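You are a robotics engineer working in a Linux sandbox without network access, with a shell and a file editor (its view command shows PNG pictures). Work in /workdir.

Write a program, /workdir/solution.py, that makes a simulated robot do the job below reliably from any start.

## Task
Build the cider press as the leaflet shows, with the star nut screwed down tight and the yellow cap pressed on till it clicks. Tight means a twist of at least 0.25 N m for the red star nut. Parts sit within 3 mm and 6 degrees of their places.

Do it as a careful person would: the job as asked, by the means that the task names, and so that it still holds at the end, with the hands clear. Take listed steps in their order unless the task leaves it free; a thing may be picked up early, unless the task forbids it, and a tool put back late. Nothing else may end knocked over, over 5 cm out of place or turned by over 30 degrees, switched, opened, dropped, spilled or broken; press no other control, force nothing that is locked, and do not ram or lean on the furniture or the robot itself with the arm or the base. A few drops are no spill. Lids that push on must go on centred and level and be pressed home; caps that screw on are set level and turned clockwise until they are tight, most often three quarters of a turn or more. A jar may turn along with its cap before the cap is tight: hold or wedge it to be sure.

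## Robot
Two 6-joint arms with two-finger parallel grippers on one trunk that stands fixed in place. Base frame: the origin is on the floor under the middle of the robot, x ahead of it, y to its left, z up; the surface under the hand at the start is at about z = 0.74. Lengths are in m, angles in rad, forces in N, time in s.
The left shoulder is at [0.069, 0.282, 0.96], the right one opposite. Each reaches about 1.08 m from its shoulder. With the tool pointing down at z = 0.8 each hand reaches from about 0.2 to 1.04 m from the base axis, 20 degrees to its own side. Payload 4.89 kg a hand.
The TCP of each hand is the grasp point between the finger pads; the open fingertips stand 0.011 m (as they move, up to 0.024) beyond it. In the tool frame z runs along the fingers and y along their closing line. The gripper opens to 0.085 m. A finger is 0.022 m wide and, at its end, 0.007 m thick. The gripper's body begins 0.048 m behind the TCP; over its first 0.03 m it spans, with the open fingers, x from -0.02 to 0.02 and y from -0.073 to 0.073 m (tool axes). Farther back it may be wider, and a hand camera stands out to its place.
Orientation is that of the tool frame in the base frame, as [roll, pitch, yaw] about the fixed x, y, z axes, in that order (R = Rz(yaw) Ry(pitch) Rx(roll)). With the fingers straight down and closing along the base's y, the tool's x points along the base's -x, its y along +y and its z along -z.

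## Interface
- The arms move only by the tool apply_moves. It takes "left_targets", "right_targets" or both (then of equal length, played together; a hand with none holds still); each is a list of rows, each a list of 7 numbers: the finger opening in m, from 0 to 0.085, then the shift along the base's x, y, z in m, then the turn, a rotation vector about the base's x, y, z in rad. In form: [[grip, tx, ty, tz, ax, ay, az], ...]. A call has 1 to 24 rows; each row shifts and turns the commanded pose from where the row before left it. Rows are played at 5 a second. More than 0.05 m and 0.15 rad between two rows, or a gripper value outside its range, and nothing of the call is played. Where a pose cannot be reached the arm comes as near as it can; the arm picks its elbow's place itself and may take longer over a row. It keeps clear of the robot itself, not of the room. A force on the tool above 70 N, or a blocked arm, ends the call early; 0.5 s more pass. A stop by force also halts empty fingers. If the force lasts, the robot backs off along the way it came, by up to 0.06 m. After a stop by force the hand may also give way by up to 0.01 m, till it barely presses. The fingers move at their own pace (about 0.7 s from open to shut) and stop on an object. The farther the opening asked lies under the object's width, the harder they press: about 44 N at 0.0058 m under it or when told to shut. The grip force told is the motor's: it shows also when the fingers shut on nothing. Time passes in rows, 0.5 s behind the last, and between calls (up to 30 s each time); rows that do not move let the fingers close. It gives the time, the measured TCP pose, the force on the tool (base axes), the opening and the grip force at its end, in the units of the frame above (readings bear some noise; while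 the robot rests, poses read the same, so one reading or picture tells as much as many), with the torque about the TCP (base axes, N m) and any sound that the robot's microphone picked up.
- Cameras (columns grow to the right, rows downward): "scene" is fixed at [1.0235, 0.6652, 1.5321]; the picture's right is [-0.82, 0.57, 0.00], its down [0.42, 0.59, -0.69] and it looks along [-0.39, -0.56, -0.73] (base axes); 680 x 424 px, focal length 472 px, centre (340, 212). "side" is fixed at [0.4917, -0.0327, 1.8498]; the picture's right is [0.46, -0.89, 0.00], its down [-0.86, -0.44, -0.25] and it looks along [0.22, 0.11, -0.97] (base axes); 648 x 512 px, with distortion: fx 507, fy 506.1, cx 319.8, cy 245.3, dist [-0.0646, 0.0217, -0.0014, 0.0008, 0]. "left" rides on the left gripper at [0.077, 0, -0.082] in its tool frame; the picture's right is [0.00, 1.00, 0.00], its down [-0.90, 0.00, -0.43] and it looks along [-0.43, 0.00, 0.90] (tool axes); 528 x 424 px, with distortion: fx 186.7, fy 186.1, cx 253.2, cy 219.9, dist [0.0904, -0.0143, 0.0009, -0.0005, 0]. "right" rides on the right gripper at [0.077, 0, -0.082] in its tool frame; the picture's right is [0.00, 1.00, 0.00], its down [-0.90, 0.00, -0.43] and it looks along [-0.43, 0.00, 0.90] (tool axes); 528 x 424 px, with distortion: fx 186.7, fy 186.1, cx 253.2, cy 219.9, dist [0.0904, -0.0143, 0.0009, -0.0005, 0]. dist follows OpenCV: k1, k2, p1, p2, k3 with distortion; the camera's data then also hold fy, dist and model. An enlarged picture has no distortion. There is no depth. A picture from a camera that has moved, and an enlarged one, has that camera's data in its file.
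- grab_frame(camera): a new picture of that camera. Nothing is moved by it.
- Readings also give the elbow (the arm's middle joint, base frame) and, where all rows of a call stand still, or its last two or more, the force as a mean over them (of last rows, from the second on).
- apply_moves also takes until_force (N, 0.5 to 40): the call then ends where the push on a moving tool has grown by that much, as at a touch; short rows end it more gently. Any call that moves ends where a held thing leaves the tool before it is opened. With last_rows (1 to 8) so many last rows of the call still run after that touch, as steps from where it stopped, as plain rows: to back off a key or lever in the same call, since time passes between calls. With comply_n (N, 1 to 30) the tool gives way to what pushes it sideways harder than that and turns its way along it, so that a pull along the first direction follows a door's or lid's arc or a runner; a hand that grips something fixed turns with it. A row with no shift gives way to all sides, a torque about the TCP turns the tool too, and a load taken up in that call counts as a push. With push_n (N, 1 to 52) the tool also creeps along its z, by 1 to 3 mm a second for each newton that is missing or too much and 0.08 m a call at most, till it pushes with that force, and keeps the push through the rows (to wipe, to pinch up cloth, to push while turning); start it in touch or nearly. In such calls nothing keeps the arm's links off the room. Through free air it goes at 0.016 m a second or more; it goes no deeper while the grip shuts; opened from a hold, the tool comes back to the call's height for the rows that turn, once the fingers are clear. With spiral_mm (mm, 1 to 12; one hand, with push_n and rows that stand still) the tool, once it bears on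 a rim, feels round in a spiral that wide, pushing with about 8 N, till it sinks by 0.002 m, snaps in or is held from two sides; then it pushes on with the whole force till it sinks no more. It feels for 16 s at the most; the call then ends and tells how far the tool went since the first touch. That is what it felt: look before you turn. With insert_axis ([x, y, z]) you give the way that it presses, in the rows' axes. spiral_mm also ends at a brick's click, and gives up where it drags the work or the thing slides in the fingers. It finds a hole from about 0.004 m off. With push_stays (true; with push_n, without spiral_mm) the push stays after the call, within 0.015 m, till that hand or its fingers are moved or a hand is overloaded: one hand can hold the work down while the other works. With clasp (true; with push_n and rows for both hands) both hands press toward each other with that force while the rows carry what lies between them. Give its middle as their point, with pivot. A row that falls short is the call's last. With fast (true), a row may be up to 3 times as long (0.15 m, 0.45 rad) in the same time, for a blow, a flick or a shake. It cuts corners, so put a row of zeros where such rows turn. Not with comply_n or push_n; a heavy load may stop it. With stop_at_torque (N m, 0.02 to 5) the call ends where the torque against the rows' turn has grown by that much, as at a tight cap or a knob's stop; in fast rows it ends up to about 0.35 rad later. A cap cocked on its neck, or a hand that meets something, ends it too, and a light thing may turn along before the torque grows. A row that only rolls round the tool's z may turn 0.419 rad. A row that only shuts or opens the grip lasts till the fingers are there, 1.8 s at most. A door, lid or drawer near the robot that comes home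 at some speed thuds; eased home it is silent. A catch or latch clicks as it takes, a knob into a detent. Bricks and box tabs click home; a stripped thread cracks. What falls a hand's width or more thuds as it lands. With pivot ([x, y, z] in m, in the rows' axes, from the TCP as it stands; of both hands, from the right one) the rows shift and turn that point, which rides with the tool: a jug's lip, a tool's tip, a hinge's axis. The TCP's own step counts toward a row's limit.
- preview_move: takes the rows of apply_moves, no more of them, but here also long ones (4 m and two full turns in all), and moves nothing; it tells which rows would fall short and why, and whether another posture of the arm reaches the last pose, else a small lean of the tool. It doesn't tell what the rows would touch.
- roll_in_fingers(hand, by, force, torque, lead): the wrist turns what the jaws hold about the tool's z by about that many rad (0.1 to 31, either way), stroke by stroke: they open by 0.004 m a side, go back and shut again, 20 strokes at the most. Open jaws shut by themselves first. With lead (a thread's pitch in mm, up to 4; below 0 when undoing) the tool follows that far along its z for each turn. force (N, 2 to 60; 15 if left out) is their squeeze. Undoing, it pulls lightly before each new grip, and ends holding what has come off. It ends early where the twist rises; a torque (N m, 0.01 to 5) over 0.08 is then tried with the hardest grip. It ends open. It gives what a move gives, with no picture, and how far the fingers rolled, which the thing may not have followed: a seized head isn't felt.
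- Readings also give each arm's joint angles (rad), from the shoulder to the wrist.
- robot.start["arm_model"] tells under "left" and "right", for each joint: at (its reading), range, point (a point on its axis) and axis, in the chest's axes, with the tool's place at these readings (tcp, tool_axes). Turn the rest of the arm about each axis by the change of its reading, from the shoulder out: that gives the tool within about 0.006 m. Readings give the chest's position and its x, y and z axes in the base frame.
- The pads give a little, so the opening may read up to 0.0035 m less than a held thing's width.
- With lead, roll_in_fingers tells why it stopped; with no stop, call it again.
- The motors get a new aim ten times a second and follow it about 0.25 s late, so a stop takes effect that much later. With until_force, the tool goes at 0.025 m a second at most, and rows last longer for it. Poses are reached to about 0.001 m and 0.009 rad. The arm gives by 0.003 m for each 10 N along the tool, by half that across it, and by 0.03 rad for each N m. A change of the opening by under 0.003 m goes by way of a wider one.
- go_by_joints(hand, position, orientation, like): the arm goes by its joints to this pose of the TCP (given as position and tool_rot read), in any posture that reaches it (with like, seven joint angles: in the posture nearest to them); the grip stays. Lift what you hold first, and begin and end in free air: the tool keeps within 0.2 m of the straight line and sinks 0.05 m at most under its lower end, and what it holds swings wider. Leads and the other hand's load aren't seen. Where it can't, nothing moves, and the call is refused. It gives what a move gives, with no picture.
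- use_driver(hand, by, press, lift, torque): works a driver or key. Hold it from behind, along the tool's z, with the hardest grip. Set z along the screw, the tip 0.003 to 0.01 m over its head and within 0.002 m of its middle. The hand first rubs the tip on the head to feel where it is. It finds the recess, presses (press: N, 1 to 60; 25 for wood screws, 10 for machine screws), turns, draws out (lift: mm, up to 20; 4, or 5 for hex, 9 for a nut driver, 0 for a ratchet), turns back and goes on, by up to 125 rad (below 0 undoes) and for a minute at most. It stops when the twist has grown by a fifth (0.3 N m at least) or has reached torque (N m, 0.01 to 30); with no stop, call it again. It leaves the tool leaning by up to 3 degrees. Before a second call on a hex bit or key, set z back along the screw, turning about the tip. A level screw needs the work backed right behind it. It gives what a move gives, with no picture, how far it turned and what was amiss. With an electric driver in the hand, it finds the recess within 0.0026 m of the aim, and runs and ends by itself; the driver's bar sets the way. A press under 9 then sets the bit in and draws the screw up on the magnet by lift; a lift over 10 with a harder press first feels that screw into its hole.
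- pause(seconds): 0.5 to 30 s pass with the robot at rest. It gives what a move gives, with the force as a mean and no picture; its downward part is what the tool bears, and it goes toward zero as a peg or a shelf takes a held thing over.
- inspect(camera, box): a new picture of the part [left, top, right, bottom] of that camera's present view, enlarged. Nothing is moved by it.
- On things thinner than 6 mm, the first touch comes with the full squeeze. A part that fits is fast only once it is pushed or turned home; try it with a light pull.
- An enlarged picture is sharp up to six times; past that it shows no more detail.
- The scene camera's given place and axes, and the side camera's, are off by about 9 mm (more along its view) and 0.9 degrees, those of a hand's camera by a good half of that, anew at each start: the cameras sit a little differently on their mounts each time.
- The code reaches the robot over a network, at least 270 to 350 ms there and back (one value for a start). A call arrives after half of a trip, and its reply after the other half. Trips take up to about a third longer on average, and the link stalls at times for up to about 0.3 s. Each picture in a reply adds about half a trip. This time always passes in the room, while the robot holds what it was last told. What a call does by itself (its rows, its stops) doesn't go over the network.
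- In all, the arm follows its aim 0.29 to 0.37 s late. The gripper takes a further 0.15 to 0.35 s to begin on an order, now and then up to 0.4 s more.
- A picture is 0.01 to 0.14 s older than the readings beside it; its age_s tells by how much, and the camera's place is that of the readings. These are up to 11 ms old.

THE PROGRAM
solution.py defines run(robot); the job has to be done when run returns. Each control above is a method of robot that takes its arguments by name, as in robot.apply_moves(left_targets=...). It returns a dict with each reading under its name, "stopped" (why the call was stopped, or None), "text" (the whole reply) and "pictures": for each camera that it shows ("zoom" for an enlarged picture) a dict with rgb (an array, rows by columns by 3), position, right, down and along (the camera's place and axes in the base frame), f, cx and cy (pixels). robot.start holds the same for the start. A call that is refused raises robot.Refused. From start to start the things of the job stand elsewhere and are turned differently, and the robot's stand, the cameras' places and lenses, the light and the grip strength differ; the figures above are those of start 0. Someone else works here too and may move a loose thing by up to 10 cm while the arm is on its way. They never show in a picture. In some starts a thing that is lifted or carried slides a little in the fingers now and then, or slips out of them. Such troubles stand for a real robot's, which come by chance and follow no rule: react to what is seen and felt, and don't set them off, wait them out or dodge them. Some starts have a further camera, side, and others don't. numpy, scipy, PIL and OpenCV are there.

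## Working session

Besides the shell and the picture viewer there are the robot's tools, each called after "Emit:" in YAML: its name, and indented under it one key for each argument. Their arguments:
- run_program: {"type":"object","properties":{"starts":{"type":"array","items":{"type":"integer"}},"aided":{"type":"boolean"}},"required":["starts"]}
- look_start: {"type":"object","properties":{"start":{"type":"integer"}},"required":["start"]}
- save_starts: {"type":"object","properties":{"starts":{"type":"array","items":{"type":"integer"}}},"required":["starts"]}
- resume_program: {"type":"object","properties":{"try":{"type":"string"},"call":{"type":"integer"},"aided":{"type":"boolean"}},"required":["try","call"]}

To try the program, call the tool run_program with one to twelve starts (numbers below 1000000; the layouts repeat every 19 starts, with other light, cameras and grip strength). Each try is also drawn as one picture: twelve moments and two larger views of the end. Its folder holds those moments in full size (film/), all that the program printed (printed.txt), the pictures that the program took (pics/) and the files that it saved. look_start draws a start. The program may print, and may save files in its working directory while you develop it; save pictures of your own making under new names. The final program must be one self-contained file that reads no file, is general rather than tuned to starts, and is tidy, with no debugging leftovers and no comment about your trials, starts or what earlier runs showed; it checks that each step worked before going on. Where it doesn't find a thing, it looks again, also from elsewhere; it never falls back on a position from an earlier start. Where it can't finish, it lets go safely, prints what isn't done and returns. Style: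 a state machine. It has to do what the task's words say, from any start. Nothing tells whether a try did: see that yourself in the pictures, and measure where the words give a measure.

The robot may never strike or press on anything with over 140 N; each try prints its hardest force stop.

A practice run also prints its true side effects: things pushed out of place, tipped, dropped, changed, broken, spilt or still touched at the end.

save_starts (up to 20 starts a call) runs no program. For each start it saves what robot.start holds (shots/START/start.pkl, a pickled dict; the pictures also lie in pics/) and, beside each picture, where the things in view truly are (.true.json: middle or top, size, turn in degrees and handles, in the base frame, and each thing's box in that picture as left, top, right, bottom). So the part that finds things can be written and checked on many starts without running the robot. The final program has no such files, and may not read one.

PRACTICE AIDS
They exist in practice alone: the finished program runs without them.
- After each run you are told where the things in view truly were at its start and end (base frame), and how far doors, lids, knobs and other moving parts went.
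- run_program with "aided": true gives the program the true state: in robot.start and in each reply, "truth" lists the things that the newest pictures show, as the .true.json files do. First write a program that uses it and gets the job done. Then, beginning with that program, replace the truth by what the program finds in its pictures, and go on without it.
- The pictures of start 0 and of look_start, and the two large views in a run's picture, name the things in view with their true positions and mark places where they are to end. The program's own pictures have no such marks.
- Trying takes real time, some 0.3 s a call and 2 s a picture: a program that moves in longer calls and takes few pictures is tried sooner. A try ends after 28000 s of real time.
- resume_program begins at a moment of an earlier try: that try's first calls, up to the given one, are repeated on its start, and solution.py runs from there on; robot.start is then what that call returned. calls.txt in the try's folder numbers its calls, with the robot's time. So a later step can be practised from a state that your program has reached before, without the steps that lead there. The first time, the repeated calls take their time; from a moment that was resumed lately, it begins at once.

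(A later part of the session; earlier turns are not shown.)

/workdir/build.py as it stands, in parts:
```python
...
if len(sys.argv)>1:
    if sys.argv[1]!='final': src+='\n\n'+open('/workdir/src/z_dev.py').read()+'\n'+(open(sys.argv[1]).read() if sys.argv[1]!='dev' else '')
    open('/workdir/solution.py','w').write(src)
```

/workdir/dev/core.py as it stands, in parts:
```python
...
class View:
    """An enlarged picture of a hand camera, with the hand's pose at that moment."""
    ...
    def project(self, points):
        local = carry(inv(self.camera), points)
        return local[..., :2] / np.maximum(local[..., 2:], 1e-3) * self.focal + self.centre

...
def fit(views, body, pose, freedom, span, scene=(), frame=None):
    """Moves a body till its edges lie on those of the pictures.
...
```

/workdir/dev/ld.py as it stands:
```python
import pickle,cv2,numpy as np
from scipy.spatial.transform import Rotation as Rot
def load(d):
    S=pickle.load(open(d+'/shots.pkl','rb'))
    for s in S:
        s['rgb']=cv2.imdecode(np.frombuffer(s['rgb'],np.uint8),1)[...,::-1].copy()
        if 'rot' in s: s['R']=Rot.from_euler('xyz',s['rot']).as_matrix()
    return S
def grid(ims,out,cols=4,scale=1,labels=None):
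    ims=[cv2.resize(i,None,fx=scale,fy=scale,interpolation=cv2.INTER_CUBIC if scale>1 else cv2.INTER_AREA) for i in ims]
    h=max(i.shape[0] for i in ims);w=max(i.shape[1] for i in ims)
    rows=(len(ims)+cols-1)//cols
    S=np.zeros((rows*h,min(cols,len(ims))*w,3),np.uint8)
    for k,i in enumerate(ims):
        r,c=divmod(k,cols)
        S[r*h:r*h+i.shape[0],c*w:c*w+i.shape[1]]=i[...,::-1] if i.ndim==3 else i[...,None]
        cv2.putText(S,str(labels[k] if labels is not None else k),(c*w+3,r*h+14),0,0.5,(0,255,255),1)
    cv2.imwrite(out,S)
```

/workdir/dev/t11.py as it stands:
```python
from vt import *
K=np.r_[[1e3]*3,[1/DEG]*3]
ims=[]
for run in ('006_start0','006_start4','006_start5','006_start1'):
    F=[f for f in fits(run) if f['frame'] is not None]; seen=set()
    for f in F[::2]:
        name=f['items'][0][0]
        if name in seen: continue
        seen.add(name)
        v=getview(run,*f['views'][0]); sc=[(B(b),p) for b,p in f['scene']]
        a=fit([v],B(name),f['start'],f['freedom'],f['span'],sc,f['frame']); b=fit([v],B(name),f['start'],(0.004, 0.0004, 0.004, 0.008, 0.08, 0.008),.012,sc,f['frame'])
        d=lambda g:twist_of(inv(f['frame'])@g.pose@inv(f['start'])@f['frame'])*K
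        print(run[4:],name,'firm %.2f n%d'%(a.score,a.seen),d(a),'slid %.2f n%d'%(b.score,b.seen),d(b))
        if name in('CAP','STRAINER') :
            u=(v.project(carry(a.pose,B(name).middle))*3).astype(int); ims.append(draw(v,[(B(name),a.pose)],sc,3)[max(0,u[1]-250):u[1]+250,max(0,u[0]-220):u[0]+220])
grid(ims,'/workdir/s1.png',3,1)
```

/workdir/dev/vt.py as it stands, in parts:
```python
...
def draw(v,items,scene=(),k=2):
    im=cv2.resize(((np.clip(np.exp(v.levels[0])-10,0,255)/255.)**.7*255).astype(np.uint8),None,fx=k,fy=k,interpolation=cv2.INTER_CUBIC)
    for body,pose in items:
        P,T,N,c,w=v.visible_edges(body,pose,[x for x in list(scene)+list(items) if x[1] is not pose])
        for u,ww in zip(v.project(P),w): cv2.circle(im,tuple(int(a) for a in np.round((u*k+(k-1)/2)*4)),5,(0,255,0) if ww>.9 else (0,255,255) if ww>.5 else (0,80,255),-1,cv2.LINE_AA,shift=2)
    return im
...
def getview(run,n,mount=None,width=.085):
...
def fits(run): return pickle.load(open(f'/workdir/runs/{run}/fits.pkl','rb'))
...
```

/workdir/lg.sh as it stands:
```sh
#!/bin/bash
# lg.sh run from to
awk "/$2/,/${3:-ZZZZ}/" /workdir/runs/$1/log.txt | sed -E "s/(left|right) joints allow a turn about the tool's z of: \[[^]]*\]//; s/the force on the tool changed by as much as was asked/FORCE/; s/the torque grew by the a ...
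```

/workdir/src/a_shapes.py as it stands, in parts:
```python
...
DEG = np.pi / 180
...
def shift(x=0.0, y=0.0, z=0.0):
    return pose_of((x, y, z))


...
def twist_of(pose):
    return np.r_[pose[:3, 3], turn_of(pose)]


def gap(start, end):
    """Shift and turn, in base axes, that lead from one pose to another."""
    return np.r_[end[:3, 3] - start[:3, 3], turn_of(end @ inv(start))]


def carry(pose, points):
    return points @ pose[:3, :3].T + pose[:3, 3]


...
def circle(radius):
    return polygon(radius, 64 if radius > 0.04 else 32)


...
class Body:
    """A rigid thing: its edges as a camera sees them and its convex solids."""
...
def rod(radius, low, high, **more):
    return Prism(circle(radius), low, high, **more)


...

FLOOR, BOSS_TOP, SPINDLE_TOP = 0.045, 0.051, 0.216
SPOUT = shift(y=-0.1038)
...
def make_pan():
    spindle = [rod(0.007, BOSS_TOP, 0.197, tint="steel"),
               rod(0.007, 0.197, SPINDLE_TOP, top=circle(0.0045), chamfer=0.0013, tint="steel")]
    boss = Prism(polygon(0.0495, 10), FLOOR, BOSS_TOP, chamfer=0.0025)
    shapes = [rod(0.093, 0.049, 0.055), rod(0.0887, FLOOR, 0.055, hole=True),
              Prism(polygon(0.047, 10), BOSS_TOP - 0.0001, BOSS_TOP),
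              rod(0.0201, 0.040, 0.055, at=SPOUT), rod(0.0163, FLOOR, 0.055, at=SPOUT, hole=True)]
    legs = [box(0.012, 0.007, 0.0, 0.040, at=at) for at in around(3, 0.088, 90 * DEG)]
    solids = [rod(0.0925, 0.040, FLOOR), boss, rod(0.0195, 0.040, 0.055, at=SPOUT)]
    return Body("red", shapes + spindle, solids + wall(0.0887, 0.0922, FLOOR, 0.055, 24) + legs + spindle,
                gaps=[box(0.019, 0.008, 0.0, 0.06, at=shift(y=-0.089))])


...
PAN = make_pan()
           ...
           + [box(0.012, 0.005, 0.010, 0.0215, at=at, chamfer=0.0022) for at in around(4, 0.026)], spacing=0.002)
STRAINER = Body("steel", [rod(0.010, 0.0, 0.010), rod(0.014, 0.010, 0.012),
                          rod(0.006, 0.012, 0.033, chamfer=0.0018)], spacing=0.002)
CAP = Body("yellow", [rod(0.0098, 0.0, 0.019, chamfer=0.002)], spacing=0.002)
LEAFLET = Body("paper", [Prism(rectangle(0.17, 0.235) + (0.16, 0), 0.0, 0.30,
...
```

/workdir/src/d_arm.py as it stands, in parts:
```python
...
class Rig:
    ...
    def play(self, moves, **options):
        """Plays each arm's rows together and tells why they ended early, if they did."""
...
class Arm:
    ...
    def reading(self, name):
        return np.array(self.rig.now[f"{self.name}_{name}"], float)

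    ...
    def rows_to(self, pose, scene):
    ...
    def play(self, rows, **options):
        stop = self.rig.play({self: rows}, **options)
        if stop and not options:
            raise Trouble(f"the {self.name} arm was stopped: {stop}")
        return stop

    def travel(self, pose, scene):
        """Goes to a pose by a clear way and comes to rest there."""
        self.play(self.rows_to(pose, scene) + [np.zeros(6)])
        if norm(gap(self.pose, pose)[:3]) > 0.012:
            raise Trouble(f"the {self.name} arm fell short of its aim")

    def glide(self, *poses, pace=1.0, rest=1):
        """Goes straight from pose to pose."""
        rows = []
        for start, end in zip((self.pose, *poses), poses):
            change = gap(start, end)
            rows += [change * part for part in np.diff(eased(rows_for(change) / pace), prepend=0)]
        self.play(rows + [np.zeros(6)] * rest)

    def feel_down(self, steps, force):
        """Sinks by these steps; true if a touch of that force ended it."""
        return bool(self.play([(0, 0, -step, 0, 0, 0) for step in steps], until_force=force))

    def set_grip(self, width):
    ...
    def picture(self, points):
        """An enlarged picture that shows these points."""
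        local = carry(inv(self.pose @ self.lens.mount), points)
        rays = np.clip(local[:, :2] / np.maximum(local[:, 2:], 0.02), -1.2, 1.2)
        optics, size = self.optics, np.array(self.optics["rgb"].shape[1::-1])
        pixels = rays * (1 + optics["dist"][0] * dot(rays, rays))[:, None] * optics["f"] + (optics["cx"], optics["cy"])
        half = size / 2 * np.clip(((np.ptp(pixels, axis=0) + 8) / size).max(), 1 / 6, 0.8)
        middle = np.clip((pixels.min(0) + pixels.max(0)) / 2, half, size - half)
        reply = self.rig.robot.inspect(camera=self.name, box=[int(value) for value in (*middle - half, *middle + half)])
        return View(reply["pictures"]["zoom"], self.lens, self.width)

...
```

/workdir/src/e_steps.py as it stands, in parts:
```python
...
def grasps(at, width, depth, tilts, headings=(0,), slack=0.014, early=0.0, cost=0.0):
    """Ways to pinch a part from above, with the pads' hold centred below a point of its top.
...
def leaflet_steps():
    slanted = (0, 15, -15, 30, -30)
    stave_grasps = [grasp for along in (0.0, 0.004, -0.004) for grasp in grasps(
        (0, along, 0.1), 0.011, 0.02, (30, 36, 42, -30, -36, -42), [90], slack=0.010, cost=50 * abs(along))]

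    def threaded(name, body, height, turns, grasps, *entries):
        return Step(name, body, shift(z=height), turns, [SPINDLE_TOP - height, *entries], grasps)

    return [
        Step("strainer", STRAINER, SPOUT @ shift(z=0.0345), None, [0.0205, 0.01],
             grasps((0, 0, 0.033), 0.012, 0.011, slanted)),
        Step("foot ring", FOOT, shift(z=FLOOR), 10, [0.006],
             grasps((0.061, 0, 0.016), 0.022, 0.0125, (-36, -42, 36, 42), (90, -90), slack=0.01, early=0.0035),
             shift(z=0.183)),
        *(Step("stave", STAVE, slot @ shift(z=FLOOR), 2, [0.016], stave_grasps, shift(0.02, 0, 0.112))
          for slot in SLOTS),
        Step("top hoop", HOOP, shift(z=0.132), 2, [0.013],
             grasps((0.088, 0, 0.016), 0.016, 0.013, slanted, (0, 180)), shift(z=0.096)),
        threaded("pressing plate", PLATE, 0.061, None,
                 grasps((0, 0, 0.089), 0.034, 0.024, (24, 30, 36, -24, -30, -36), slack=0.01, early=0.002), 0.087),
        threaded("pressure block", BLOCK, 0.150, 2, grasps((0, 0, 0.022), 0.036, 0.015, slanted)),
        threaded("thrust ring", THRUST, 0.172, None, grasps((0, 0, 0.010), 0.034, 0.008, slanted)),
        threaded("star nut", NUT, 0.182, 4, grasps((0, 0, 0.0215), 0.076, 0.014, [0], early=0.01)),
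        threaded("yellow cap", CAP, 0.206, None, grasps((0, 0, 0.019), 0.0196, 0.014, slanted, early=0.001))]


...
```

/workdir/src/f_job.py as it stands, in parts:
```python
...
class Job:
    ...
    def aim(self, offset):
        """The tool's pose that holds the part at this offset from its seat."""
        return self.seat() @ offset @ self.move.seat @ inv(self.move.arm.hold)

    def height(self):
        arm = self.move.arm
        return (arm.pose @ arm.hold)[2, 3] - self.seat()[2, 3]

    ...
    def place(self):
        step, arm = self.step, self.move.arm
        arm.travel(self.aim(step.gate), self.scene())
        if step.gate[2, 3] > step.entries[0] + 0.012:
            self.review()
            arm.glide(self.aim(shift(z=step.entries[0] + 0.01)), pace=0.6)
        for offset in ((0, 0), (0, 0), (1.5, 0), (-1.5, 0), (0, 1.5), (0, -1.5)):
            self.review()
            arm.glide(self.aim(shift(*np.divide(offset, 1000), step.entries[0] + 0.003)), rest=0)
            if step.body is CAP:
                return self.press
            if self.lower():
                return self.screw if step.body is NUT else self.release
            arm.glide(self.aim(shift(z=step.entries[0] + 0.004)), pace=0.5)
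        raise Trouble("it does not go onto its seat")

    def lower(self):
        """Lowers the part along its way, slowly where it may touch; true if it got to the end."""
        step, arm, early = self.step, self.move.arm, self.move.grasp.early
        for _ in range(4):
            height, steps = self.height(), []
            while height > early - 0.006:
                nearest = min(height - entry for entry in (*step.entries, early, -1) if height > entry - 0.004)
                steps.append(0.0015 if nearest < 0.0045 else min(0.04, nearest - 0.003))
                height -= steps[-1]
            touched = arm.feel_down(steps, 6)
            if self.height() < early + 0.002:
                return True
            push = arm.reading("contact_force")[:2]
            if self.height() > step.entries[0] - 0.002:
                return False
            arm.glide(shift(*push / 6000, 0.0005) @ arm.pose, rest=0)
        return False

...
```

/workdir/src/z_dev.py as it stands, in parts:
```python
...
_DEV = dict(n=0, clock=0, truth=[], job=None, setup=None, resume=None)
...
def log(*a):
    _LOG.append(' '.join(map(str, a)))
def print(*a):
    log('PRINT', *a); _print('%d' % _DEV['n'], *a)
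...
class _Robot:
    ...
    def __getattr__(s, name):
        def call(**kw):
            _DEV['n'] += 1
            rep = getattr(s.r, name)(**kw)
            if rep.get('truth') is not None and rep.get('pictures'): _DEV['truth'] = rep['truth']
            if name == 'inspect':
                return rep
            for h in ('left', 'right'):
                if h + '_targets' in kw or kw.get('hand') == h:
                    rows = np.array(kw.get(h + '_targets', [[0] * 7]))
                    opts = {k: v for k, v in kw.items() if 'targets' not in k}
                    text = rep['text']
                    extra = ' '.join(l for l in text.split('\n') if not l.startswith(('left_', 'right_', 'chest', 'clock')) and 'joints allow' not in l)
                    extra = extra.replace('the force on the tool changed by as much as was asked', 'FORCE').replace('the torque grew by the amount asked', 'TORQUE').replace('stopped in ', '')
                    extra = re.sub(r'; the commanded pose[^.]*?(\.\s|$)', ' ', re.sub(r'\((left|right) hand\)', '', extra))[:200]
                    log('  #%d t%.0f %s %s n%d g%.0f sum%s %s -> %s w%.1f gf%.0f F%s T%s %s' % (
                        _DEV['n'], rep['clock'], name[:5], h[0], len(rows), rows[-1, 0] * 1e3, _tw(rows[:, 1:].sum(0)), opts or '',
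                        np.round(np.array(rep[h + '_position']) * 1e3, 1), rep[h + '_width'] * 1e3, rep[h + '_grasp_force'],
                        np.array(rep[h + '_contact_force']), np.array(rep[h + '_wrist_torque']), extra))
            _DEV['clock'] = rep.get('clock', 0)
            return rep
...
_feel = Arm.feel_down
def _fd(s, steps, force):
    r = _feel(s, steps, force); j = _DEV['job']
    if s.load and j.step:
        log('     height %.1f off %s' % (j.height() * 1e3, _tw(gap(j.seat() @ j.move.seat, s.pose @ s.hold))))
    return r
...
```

View /workdir/s1.png

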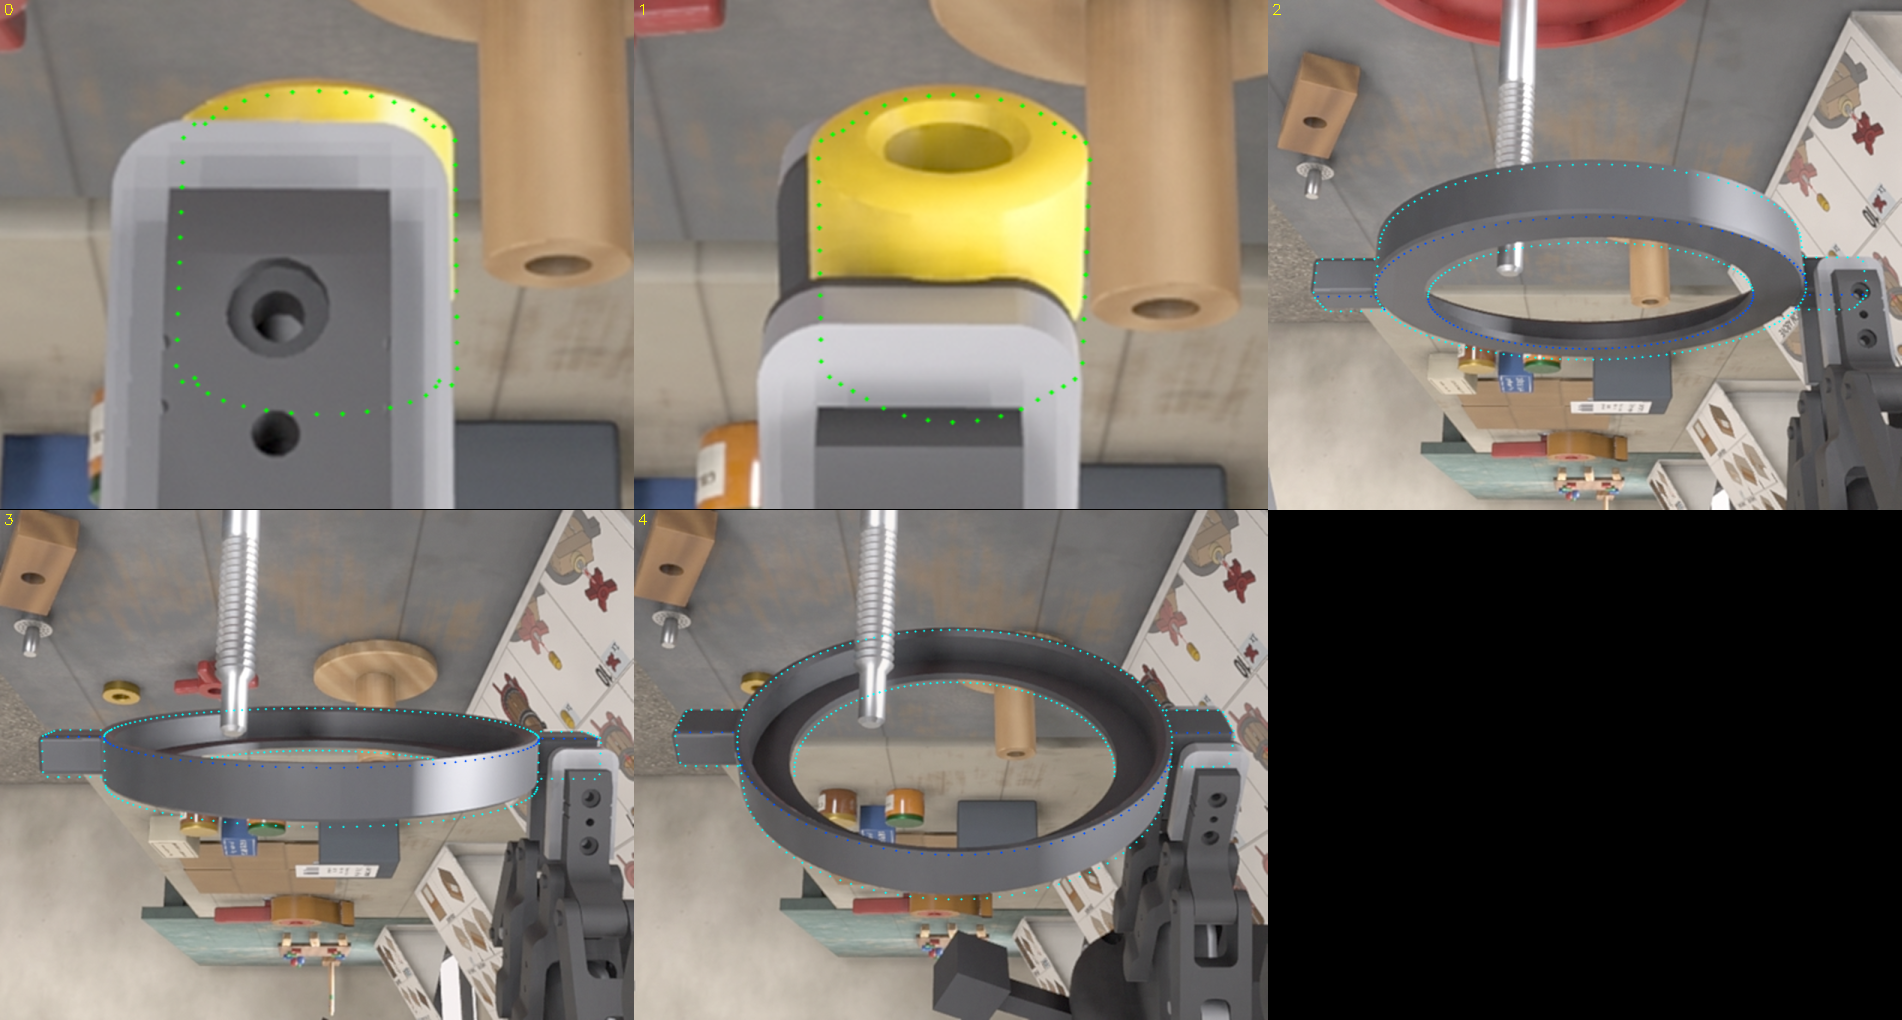

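```bash
cd /workdir; grep "arm_model" runs/007_start24/log.txt | cut -c330-; ./lg.sh 007_start24 '== pick yellow' '#39' | cut -c1-200; cd dev; cat > t12.py <<'E'
from vt import *
run='007_start24'; F=fits(run); K=np.r_[[1e3]*3,[1/DEG]*3]
side=[f for f in F if f['state']=='side']; hold=inv(side[0]['tool'])@side[0]['pose']; print(twist_of(hold)*K)
h=[f for f in F if f['state']=='pick'][0]; mount=h['views'][0][1]
vh=getview(run,*h['views'][0]); v=getview(run,42,mount,.0195)
ims=[draw(vh,[(CAP,h['pose'])],k=3),draw(v,[(CAP,v.tool@hold)],k=3)]
us=[vh.project(carry(h['pose'],CAP.middle))*3,v.project(carry(v.tool@hold,CAP.middle))*3]
ims=[im[max(0,int(u[1])-330):int(u[1])+330,max(0,int(u[0])-280):int(u[0])+280] for im,u in zip(ims,us)]
v=getview(run,*side[3]['views'][0]); pan=[f for f in F if f['state']=='calibrate'][-1]['pose']
g=fit([v],PAN,pan,(.002,.002,.002,0,0,0),.002); u=v.project(carry(pan,np.array([0,0,.19])))*5
for z in np.arange(.18,.221,.005): print('%.3f'%z,v.project(carry(pan,np.array([0,0,z])))*5-u+(280,330),end='; ')
print('px/mm',v.focal*5/carry(inv(v.camera),carry(pan,np.array([0,0,.2])))[2]/1e3)
ims.append(draw(v,[(PAN,pan)],k=5)[int(u[1])-330:int(u[1])+330,int(u[0])-280:int(u[0])+280])
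grid(ims,'/workdir/s1.png',3,.9)
E
python3 t12.py
```

```text
f", 'right_contact_force', 'right_elbow', 'right_grasp_force', 'right_joint angles', 'right_mean force', 'right_position', 'right_tool_rot', 'right_width', 'right_wrist_torque', 'stopped', 'stopped in row 6 (right hand)', 'text', 'truth']
== pick yellow cap #33 t105 cpu41
 plan right tilt 0 w20 early 1.0
 #34 t112 r n23 g34 sum(203.5 637.6 35.7 | 0.1 0.1 62.7) -> [ 603. -40.3 1254.3] w33.0 gf0 F[-0.1 0. -0.7] T[ 0.03 0.02 -0.02] 
 #35 t118 r n22 g34 sum(-213.1 384.8 -439.2 | 0 0.1 26.3) -> [390.2 344.2 817.1] w33.0 gf0 F[-0.5 0.2 -0.5] T[-0.04 0.01 -0.02] 
 #36 fit CAP s0.64 n52 [392.5 342.2 740.0 y0.0 l0.0] d(0.6 -1.6 0 | 0 0 0) 
 #37 t120 r n1 g34 sum(2.3 -2.0 -20.2 | -0.2 -0.3 -0.1) -> [392.5 340.5 795.8] w33.0 gf0 F[ 0.3 0.6 -0.4] T[-0.01 0.01 -0.01] 
 #38 t122 r n1 g34 sum(0 0 -27.0 | 0 0 0) {'until_force': 8} -> [391.8 340.7 769.3] w33.0 gf0 F[-0.2 -0.8 1.1] T[-0.01 0. 0.02] 
 #39 t123 r n1 g0 sum(0 0 0 | 0 0 0) -> [391.9 340.7 769.3] w19.5 gf35 F[ 0.1 -0.5 0.2] T[-0.01 0. 0. ] 
[ -1.68   0.    29.27  -0.   179.89  -0.  ]
0.180 [283.91 223.24]; 0.185 [281.97 276.28]; 0.190 [280. 330.]; 0.195 [278.01 384.4 ]; 0.200 [275.99 439.5 ]; 0.205 [273.95 495.3 ]; 0.210 [271.88 551.83]; 0.215 [269.79 609.1 ]; 0.220 [267.66 667.12]; px/mm 12.10528991564784
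```

View /workdir/s1.png

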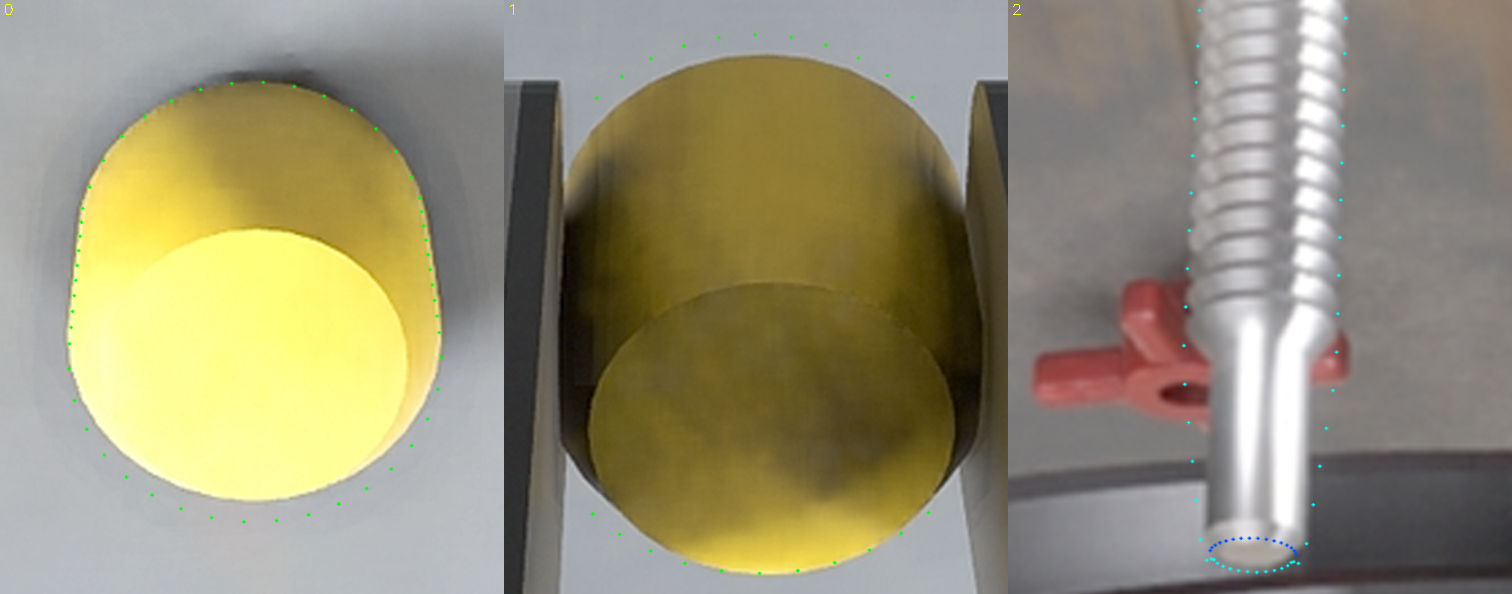

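```bash
cd /workdir; python3 - <<'E'
s=open('src/a_shapes.py').read()
s=s.replace('''    spindle = [rod(0.007, BOSS_TOP, 0.197, tint="steel"),
               rod(0.007, 0.197, SPINDLE_TOP, top=circle(0.0045), chamfer=0.0013, tint="steel")]
''','''    spindle = [rod(0.0068, BOSS_TOP, SHOULDER, tint="steel"),
               rod(0.0068, SHOULDER, 0.197, top=circle(0.0045), chamfer=0.0015, tint="steel"),
               rod(0.0045, 0.197, SPINDLE_TOP, chamfer=0.0012, tint="steel")]
''').replace("FLOOR, BOSS_TOP, SPINDLE_TOP = 0.045, 0.051, 0.216","FLOOR, BOSS_TOP, SHOULDER, SPINDLE_TOP = 0.045, 0.051, 0.192, 0.216")
s=s.replace('''CAP = Body("yellow", [rod(0.0098, 0.0, 0.019, chamfer=0.002)], spacing=0.002)''',
'''CAP = Body("yellow", [rod(0.0098, 0.0, 0.014, chamfer=0.0015), rod(0.0098, 0.014, 0.018, top=circle(0.008))],
           spacing=0.002)''')
s=s.replace('''[rod(0.010, 0.0, 0.010), rod(0.014, 0.010, 0.012),
                          rod(0.006, 0.012, 0.033, chamfer=0.0018)]''','''[rod(0.0095, 0.0, 0.010, chamfer=0.002), rod(0.014, 0.010, 0.012),
                          rod(0.006, 0.012, 0.030, chamfer=0.0015), rod(0.006, 0.030, 0.0335, top=circle(0.0048))]''')
open('src/a_shapes.py','w').write(s)
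s=open('src/e_steps.py').read()
s=s.replace("[SPINDLE_TOP - height, *entries]","[SPINDLE_TOP - height, SHOULDER + 0.002 - height, *entries]")
s=s.replace("grasps((0, 0, 0.019), 0.0196, 0.014","grasps((0, 0, 0.018), 0.0196, 0.014").replace("grasps((0, 0, 0.033), 0.012, 0.011","grasps((0, 0, 0.0335), 0.012, 0.012")
s=s.replace("grasps((0.088, 0, 0.016), 0.016, 0.013","grasps((0.089, 0, 0.016), 0.018, 0.013")
open('src/e_steps.py','w').write(s)
s=open('src/d_arm.py').read()
s=s.replace("self.play(self.rows_to(pose, scene) + [np.zeros(6)])","self.play(self.rows_to(pose, scene) + [np.zeros(6)] * 2)")
s=s.replace('''        return View(reply["pictures"]["zoom"]''','''        self.rig.now.update(reply)
        return View(reply["pictures"]["zoom"]''')
s=s.replace('''    def feel_down(self, steps, force):
        """Sinks by these steps; true if a touch of that force ended it."""
        return bool(self.play([(0, 0, -step, 0, 0, 0) for step in steps], until_force=force))
''','''    def feel_down(self, steps, force, aside=(0, 0)):
        """Sinks by these steps, the first of them slanted; true if a touch of that force ended it."""
        rows = np.outer(steps, (0, 0, -1, 0, 0, 0))
        rows[0, :2] = aside
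        return bool(self.play(rows, until_force=force))
''')
open('src/d_arm.py','w').write(s)
s=open('src/f_job.py').read()
s=s.replace('''            arm.glide(self.aim(shift(*np.divide(offset, 1000), step.entries[0] + 0.003)), rest=0)
            if step.body is CAP:
                return self.press
            if self.lower():
''','''            aim = self.aim(shift(*np.divide(offset, 1000), step.entries[0] + 0.003))
            arm.glide(aim)
            if step.body is CAP:
                return self.press
            if self.lower(gap(arm.pose, aim)[:2] * 0.8):
''').replace("def lower(self):","def lower(self, aside):").replace("touched = arm.feel_down(steps, 6)","arm.feel_down(steps, 6, aside)")
s=s.replace('''            push = arm.reading("contact_force")[:2]
            if self.height() > step.entries[0] - 0.002:
                return False
            arm.glide(shift(*push / 6000, 0.0005) @ arm.pose, rest=0)
''','''            if self.height() > step.entries[0] - 0.002:
                return False
            aside = arm.reading("contact_force")[:2] / 6000
''')
open('src/f_job.py','w').write(s)
s=open('src/z_dev.py').read()
s=s.replace('''def _fd(s, steps, force):
    r = _feel(s, steps, force)''','''def _fd(s, *a):
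    r = _feel(s, *a)''').replace('''            if name == 'inspect':
''','''            if name == 'inspect':
                if _DEV['n'] < 4: log(list(rep))
''')
open('src/z_dev.py','w').write(s)
E
python3 build.py dev; cd dev; python3 t10.py | grep -E "HOOP|CAP|STRAI" | cut -c1-100;  python3 t11.py | grep -E "CAP|STRAI"
```

```text
   HOOP 0.76 1.03:s0.76(776 -109 y171) 0.80:s0.76(776 -109 y171) 0.67:s0.76(776 -109 y171) 0.64:s0.7
   STRAINER 0.96 1.39:s0.96(612 -90 y-0) 0.64:s0.60(841 31 y0) 0.63:s0.48 0.60:s0.52(498 -501 y0) 0.
   CAP 0.82 1.43:s0.82(867 260 y-0) 0.70:s0.17 0.67:s0.40 0.59:s0.21 0.58:s0.16
   HOOP 0.78 1.07:s0.37(694 -98 y171) 0.99:s0.78(705 -86 y170) 0.75:s0.78(705 -86 y170) 0.71:s0.34 0
   STRAINER 0.87 1.17:s0.87(493 -140 y-0) 0.80:s0.45 0.68:s0.60(473 -503 y0) 0.59:s0.39 0.59:s0.41
   CAP 0.66 1.05:s0.66(452 422 y-0) 0.80:s0.29 0.69:s0.32 0.67:s0.41 0.65:s0.11
   HOOP 0.72 1.20:s0.72(574 -229 y170) 1.02:s0.71(574 -229 y170) 0.68:s0.72(574 -229 y170) 0.64:s0.6
   STRAINER 0.86 1.28:s0.86(366 -341 y-0) 0.74:s0.33 0.72:s0.39 0.67:s0.45 0.65:s0.53(391 343 y0)
   CAP 0.77 1.48:s0.77(394 341 y0) 0.85:s0.15 0.64:s0.08 0.60:s0.08 0.54:s0.07
   HOOP 0.72 0.98:s0.72(712 -258 y68) 0.75:s0.71(712 -258 y68) 0.71:s0.72(712 -258 y68) 0.67:s0.72(7
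   STRAINER 0.74 0.99:s0.74(536 -294 y0) 0.73:s0.36 0.66:s0.42 0.64:s0.46 0.62:s0.46
   CAP 0.77 1.09:s0.77(924 101 y0) 0.98:s0.20 0.69:s0.06 0.68:s0.08 0.68:s0.11
   HOOP 0.62 0.89:s0.62(544 -84 y3) 0.76:s0.64(544 -84 y2) 0.70:s0.58(544 -84 y17) 0.67:s0.54(544 -8
   STRAINER 0.84 1.15:s0.84(284 -254 y0) 0.72:s0.40 0.70:s0.00 0.60:s0.42 0.60:s0.33
   CAP 0.87 0.95:s0.87(746 404 y-0) 0.82:s0.15 0.72:s0.29 0.72:s0.37 0.66:s0.27
   HOOP 0.71 0.91:s0.71(740 -265 y111) 0.74:s0.70(740 -265 y111) 0.74:s0.71(740 -265 y111) 0.66:s0.7
   STRAINER 0.87 1.02:s0.87(582 -44 y0) 0.76:s0.31 0.75:s0.45 0.74:s0.42 0.65:s0.45
   CAP 0.88 1.56:s0.88(712 161 y-0) 0.81:s0.00 0.78:s0.14 0.75:s0.00 0.72:s0.09
start0 STRAINER firm 0.79 n73 [ 0.36  0.36 -0.2  -0.13  0.43  0.  ] slid 0.85 n76 [-0.57  0.29  0.61 -0.48  3.83  0.04]
start4 STRAINER firm 0.61 n74 [-0.11 -0.28 -0.15 -0.04  0.4   0.01] slid 0.71 n80 [-1.1  -0.29  0.32  0.07  4.9   0.  ]
start5 CAP firm 0.26 n35 [-1.5  -0.09 -0.41  0.04 -0.18  0.  ] slid 0.46 n37 [-2.27  0.04  0.03 -0.08 -3.36 -0.  ]
```

Emit:
run_program:
  starts: [38,54,32,20]
  aided: true

```text
start 38: the program ran to its end; ended at 957 s after 413 calls; force stops 0; side effects: none; picture: runs/008_start38/film.png
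truly, at the start (base frame, m): cider press pan middle [0.736, 0.096, 0.848], turned -86.0 degrees; slotted foot ring middle [0.518, 0.295, 0.748], turned 176.0 degrees; oak stave middle [0.671, 0.486, 0.796], turned -81.0 degrees; oak stave middle [0.678, 0.442, 0.796], turned -81.0 degrees; oak stave middle [0.684, 0.399, 0.796], turned -81.0 degrees; oak stave middle [0.691, 0.355, 0.796], turned -81.0 degrees; oak stave middle [0.698, 0.312, 0.796], turned -81.0 degrees; oak stave middle [0.724, 0.494, 0.796], turned -81.0 degrees; oak stave middle [0.731, 0.451, 0.796], turned -81.0 degrees; oak stave middle [0.738, 0.407, 0.796], turned -81.0 degrees; oak stave middle [0.745, 0.364, 0.796], turned -81.0 degrees; oak stave middle [0.751, 0.32, 0.796], turned -81.0 degrees; top hoop middle [0.776, -0.109, 0.748], turned -8.0 degrees; pressing plate middle [0.723, -0.366, 0.785], turned -106.0 degrees; pressure block middle [0.56, 0.042, 0.751], turned -119.0 degrees; thrust ring middle [0.562, -0.16, 0.745], turned 6.0 degrees
truly, at the end (base frame, m): cider press pan middle [0.736, 0.096, 0.848], turned -86.0 degrees; slotted foot ring middle [0.748, 0.097, 0.793], turned 94.0 degrees; oak stave middle [0.808, 0.083, 0.835], turned 167.0 degrees; oak stave middle [0.788, 0.051, 0.835], turned -50.0 degrees; oak stave middle [0.805, 0.121, 0.835], turned -157.0 degrees; oak stave middle [0.753, 0.036, 0.835], turned -86.0 degrees; oak stave middle [0.781, 0.149, 0.835], turned -122.0 degrees; oak stave middle [0.716, 0.045, 0.835], turned -122.0 degrees; oak stave middle [0.744, 0.158, 0.835], turned -86.0 degrees; oak stave middle [0.692, 0.074, 0.835], turned -158.0 degrees; oak stave middle [0.709, 0.144, 0.835], turned -50.0 degrees; oak stave middle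 [0.689, 0.111, 0.835], turned -14.0 degrees; top hoop middle [0.747, 0.097, 0.88], turned 94.0 degrees; pressing plate middle [0.749, 0.096, 0.846], turned -71.0 degrees; pressure block middle [0.748, 0.097, 0.901], turned 94.0 degrees; thrust ring middle [0.78, 0.081, 0.819], turned 136.0 degrees
22 calibration 0.83
32 calibration 0.85
281 pressing plate: it does not go onto its seat
344 thrust ring: it does not go onto its seat
392 star nut: it does not go onto its seat
end t957 calls 413

start 54: the program ran to its end; ended at 915 s after 394 calls; force stops 0; side effects: none; picture: runs/008_start54/film.png
truly, at the start (base frame, m): cider press pan middle [0.76, -0.037, 0.848], turned -92.0 degrees; slotted foot ring middle [0.614, 0.328, 0.748], turned -80.0 degrees; oak stave middle [0.917, 0.289, 0.796], turned -127.0 degrees; oak stave middle [0.891, 0.253, 0.796], turned -127.0 degrees; oak stave middle [0.864, 0.218, 0.796], turned -127.0 degrees; oak stave middle [0.838, 0.183, 0.796], turned -127.0 degrees; oak stave middle [0.811, 0.148, 0.796], turned -127.0 degrees; oak stave middle [0.96, 0.256, 0.796], turned -127.0 degrees; oak stave middle [0.934, 0.221, 0.796], turned -127.0 degrees; oak stave middle [0.908, 0.186, 0.796], turned -127.0 degrees; oak stave middle [0.881, 0.151, 0.796], turned -127.0 degrees; oak stave middle [0.855, 0.115, 0.796], turned -127.0 degrees; top hoop middle [0.742, -0.265, 0.748], turned -69.0 degrees; pressing plate middle [0.756, -0.493, 0.785], turned -7.0 degrees; pressure block middle [0.551, -0.264, 0.751], turned 120.0 degrees; thrust ring middle [0.545, 0.015, 0.745], turned 99.0 degrees
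truly, at the end (base frame, m): cider press pan middle [0.76, -0.037, 0.848], turned -92.0 degrees; slotted foot ring middle [0.772, -0.038, 0.793], turned -128.0 degrees; oak stave middle [0.734, -0.086, 0.835], turned -128.0 degrees; oak stave middle [0.77, -0.099, 0.835], turned -92.0 degrees; oak stave middle [0.831, -0.021, 0.835], turned -164.0 degrees; oak stave middle [0.806, -0.089, 0.835], turned -56.0 degrees; oak stave middle [0.829, -0.058, 0.835], turned -20.0 degrees; oak stave middle [0.714, -0.018, 0.835], turned -20.0 degrees; oak stave middle [0.738, 0.012, 0.835], turned -56.0 degrees; oak stave middle [0.713, -0.055, 0.835], turned -164.0 degrees; oak stave middle [0.774, 0.023, 0.835], turned -91.0 degrees; oak stave middle [0.81, 0.01, 0.835], turned -127.0 degrees; top hoop middle [0.773, -0.04, 0.88], turned 89.0 degrees; pressing plate middle [0.772, -0.039, 0.845], turned 41.0 degrees; pressure block middle [0.772, -0.038, 0.901], turned -92.0 degrees; thrust ring middle [0.772, -0.037, 0.917], turned 108.0 degrees
23 calibration 0.8
32 calibration 0.79
101 stave: it is not where it was
217 stave: the press is not where it was
end t915 calls 394

start 32: the program ran to its end; ended at 999 s after 428 calls; force stops 0; side effects: none; picture: runs/008_start32/film.png
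truly, at the start (base frame, m): cider press pan middle [0.765, 0.002, 0.848], turned -87.0 degrees; slotted foot ring middle [0.575, 0.224, 0.748], turned 37.0 degrees; oak stave middle [0.742, 0.361, 0.796], turned -96.0 degrees; oak stave middle [0.737, 0.317, 0.796], turned -96.0 degrees; oak stave middle [0.733, 0.273, 0.796], turned -96.0 degrees; oak stave middle [0.728, 0.229, 0.796], turned -96.0 degrees; oak stave middle [0.723, 0.186, 0.796], turned -96.0 degrees; oak stave middle [0.796, 0.355, 0.796], turned -96.0 degrees; oak stave middle [0.791, 0.311, 0.796], turned -96.0 degrees; oak stave middle [0.786, 0.267, 0.796], turned -96.0 degrees; oak stave middle [0.781, 0.223, 0.796], turned -96.0 degrees; oak stave middle [0.776, 0.18, 0.796], turned -96.0 degrees; top hoop middle [0.796, -0.226, 0.748], turned -22.0 degrees; pressing plate middle [0.814, -0.441, 0.785], turned 92.0 degrees; pressure block middle [0.584, 0.0, 0.751], turned -67.0 degrees; thrust ring middle [0.549, -0.158, 0.745], turned -135.0 degrees
truly, at the end (base frame, m): cider press pan middle [0.765, 0.001, 0.848], turned -87.0 degrees; slotted foot ring middle [0.777, 0.001, 0.793], turned -15.0 degrees; oak stave middle [0.836, -0.015, 0.835], turned 165.0 degrees; oak stave middle [0.815, -0.047, 0.835], turned -51.0 degrees; oak stave middle [0.834, 0.023, 0.835], turned -159.0 degrees; oak stave middle [0.78, -0.06, 0.835], turned -87.0 degrees; oak stave middle [0.81, 0.052, 0.835], turned -123.0 degrees; oak stave middle [0.743, -0.05, 0.835], turned -123.0 degrees; oak stave middle [0.773, 0.062, 0.835], turned -87.0 degrees; oak stave middle [0.719, -0.021, 0.835], turned -159.0 degrees; oak stave middle [0.738, 0.049, 0.835], turned -51.0 degrees; oak stave middle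 [0.717, 0.017, 0.835], turned 165.0 degrees; top hoop middle [0.777, -0.001, 0.88], turned 93.0 degrees; pressing plate middle [0.777, 0.001, 0.845], turned 127.0 degrees; pressure block middle [0.777, 0.002, 0.901], turned -87.0 degrees; thrust ring middle [0.776, 0.002, 0.917], turned -138.0 degrees
23 calibration 0.7
33 calibration 0.7
254 pressing plate: it is not where it was
286 pressure block: the left hand lost what it held
316 thrust ring: the right hand lost what it held
end t999 calls 428

start 20: the program ran to its end; ended at 872 s after 377 calls; force stops 0; side effects: none; picture: runs/008_start20/film.png
truly, at the start (base frame, m): cider press pan middle [0.708, 0.015, 0.848], turned -68.0 degrees; slotted foot ring middle [0.548, 0.247, 0.748], turned -95.0 degrees; oak stave middle [0.758, 0.386, 0.796], turned -109.0 degrees; oak stave middle [0.744, 0.344, 0.796], turned -109.0 degrees; oak stave middle [0.729, 0.302, 0.796], turned -109.0 degrees; oak stave middle [0.715, 0.261, 0.796], turned -109.0 degrees; oak stave middle [0.701, 0.219, 0.796], turned -109.0 degrees; oak stave middle [0.809, 0.368, 0.796], turned -109.0 degrees; oak stave middle [0.795, 0.326, 0.796], turned -109.0 degrees; oak stave middle [0.781, 0.285, 0.796], turned -109.0 degrees; oak stave middle [0.766, 0.243, 0.796], turned -109.0 degrees; oak stave middle [0.752, 0.202, 0.796], turned -109.0 degrees; top hoop middle [0.712, -0.258, 0.748], turned 68.0 degrees; pressing plate middle [0.585, -0.454, 0.785], turned 95.0 degrees; pressure block middle [0.516, 0.032, 0.751], turned 109.0 degrees; thrust ring middle [0.533, -0.091, 0.745], turned 5.0 degrees
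truly, at the end (base frame, m): cider press pan middle [0.708, 0.015, 0.848], turned -68.0 degrees; slotted foot ring middle [0.719, 0.019, 0.793], turned -140.0 degrees; oak stave middle [0.704, -0.041, 0.835], turned -104.0 degrees; oak stave middle [0.766, 0.058, 0.835], turned -140.0 degrees; oak stave middle [0.742, -0.038, 0.835], turned -68.0 degrees; oak stave middle [0.78, 0.023, 0.835], turned -176.0 degrees; oak stave middle [0.771, -0.013, 0.835], turned -32.0 degrees; oak stave middle [0.667, 0.051, 0.835], turned -31.0 degrees; oak stave middle [0.658, 0.014, 0.835], turned -176.0 degrees; oak stave middle [0.696, 0.076, 0.835], turned -68.0 degrees; oak stave middle [0.672, -0.021, 0.835], turned -140.0 degrees; oak stave middle [0.734, 0.079, 0.835], turned -104.0 degrees; top hoop middle [0.72, 0.02, 0.88], turned 113.0 degrees; pressing plate middle [0.719, 0.019, 0.845], turned 169.0 degrees; pressure block middle [0.719, 0.019, 0.901], turned 113.0 degrees; thrust ring middle [0.719, 0.019, 0.917], turned 19.0 degrees
22 calibration 0.75
32 calibration 0.7
262 pressure block: the fingers did not close on it
376 yellow cap: not found
end t871 calls 377
```

```bash
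cd /workdir; ls; ls src dev; wc -l src/*; cat lg.sh; cat build.py
```

```text
build.py
dev
lg.sh
pics
runs
s1.png
s2.png
sheet.py
shots
solution.py
src
start0
dev:
c13.pkl
core.py
exbase.py
kin.py
ld.py
m1.pkl
m1.py
m2.py
m3.py
m4.py
m5.py
meas.py
p13.pkl
surveys.pkl
t1.py
t10.py
t11.py
t12.py
t2.py
t3.py
t4.py
t5.py
t6.py
t7.py
t8.py
t9.py
vt.py
x1.py
x2.py

src:
a_shapes.py
b_vision.py
c_detect.py
d_arm.py
e_steps.py
f_job.py
z_dev.py
  339 src/a_shapes.py
  214 src/b_vision.py
  127 src/c_detect.py
  242 src/d_arm.py
  106 src/e_steps.py
  290 src/f_job.py
  104 src/z_dev.py
 1422 total
#!/bin/bash
# lg.sh run from to
awk "/$2/,/${3:-ZZZZ}/" /workdir/runs/$1/log.txt | sed -E "s/(left|right) joints allow a turn about the tool's z of: \[[^]]*\]//; s/the force on the tool changed by as much as was asked/FORCE/; s/the torque grew by the amount asked/TORQUE/; s/; the commanded pose.*//; s/stopped in //; s/\((left|right) hand\)//; s/-0\.0\b/0/g; s/\b0\.0\b/0/g; s/ +/ /g; s/apply //"
import sys,glob
src=''.join(open(f).read() for f in sorted(glob.glob('/workdir/src/[a-y]_*.py')))
open('/workdir/dev/core.py','w').write(src)
if len(sys.argv)>1:
    if sys.argv[1]!='final': src+='\n\n'+open('/workdir/src/z_dev.py').read()+'\n'+(open(sys.argv[1]).read() if sys.argv[1]!='dev' else '')
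    open('/workdir/solution.py','w').write(src)
```

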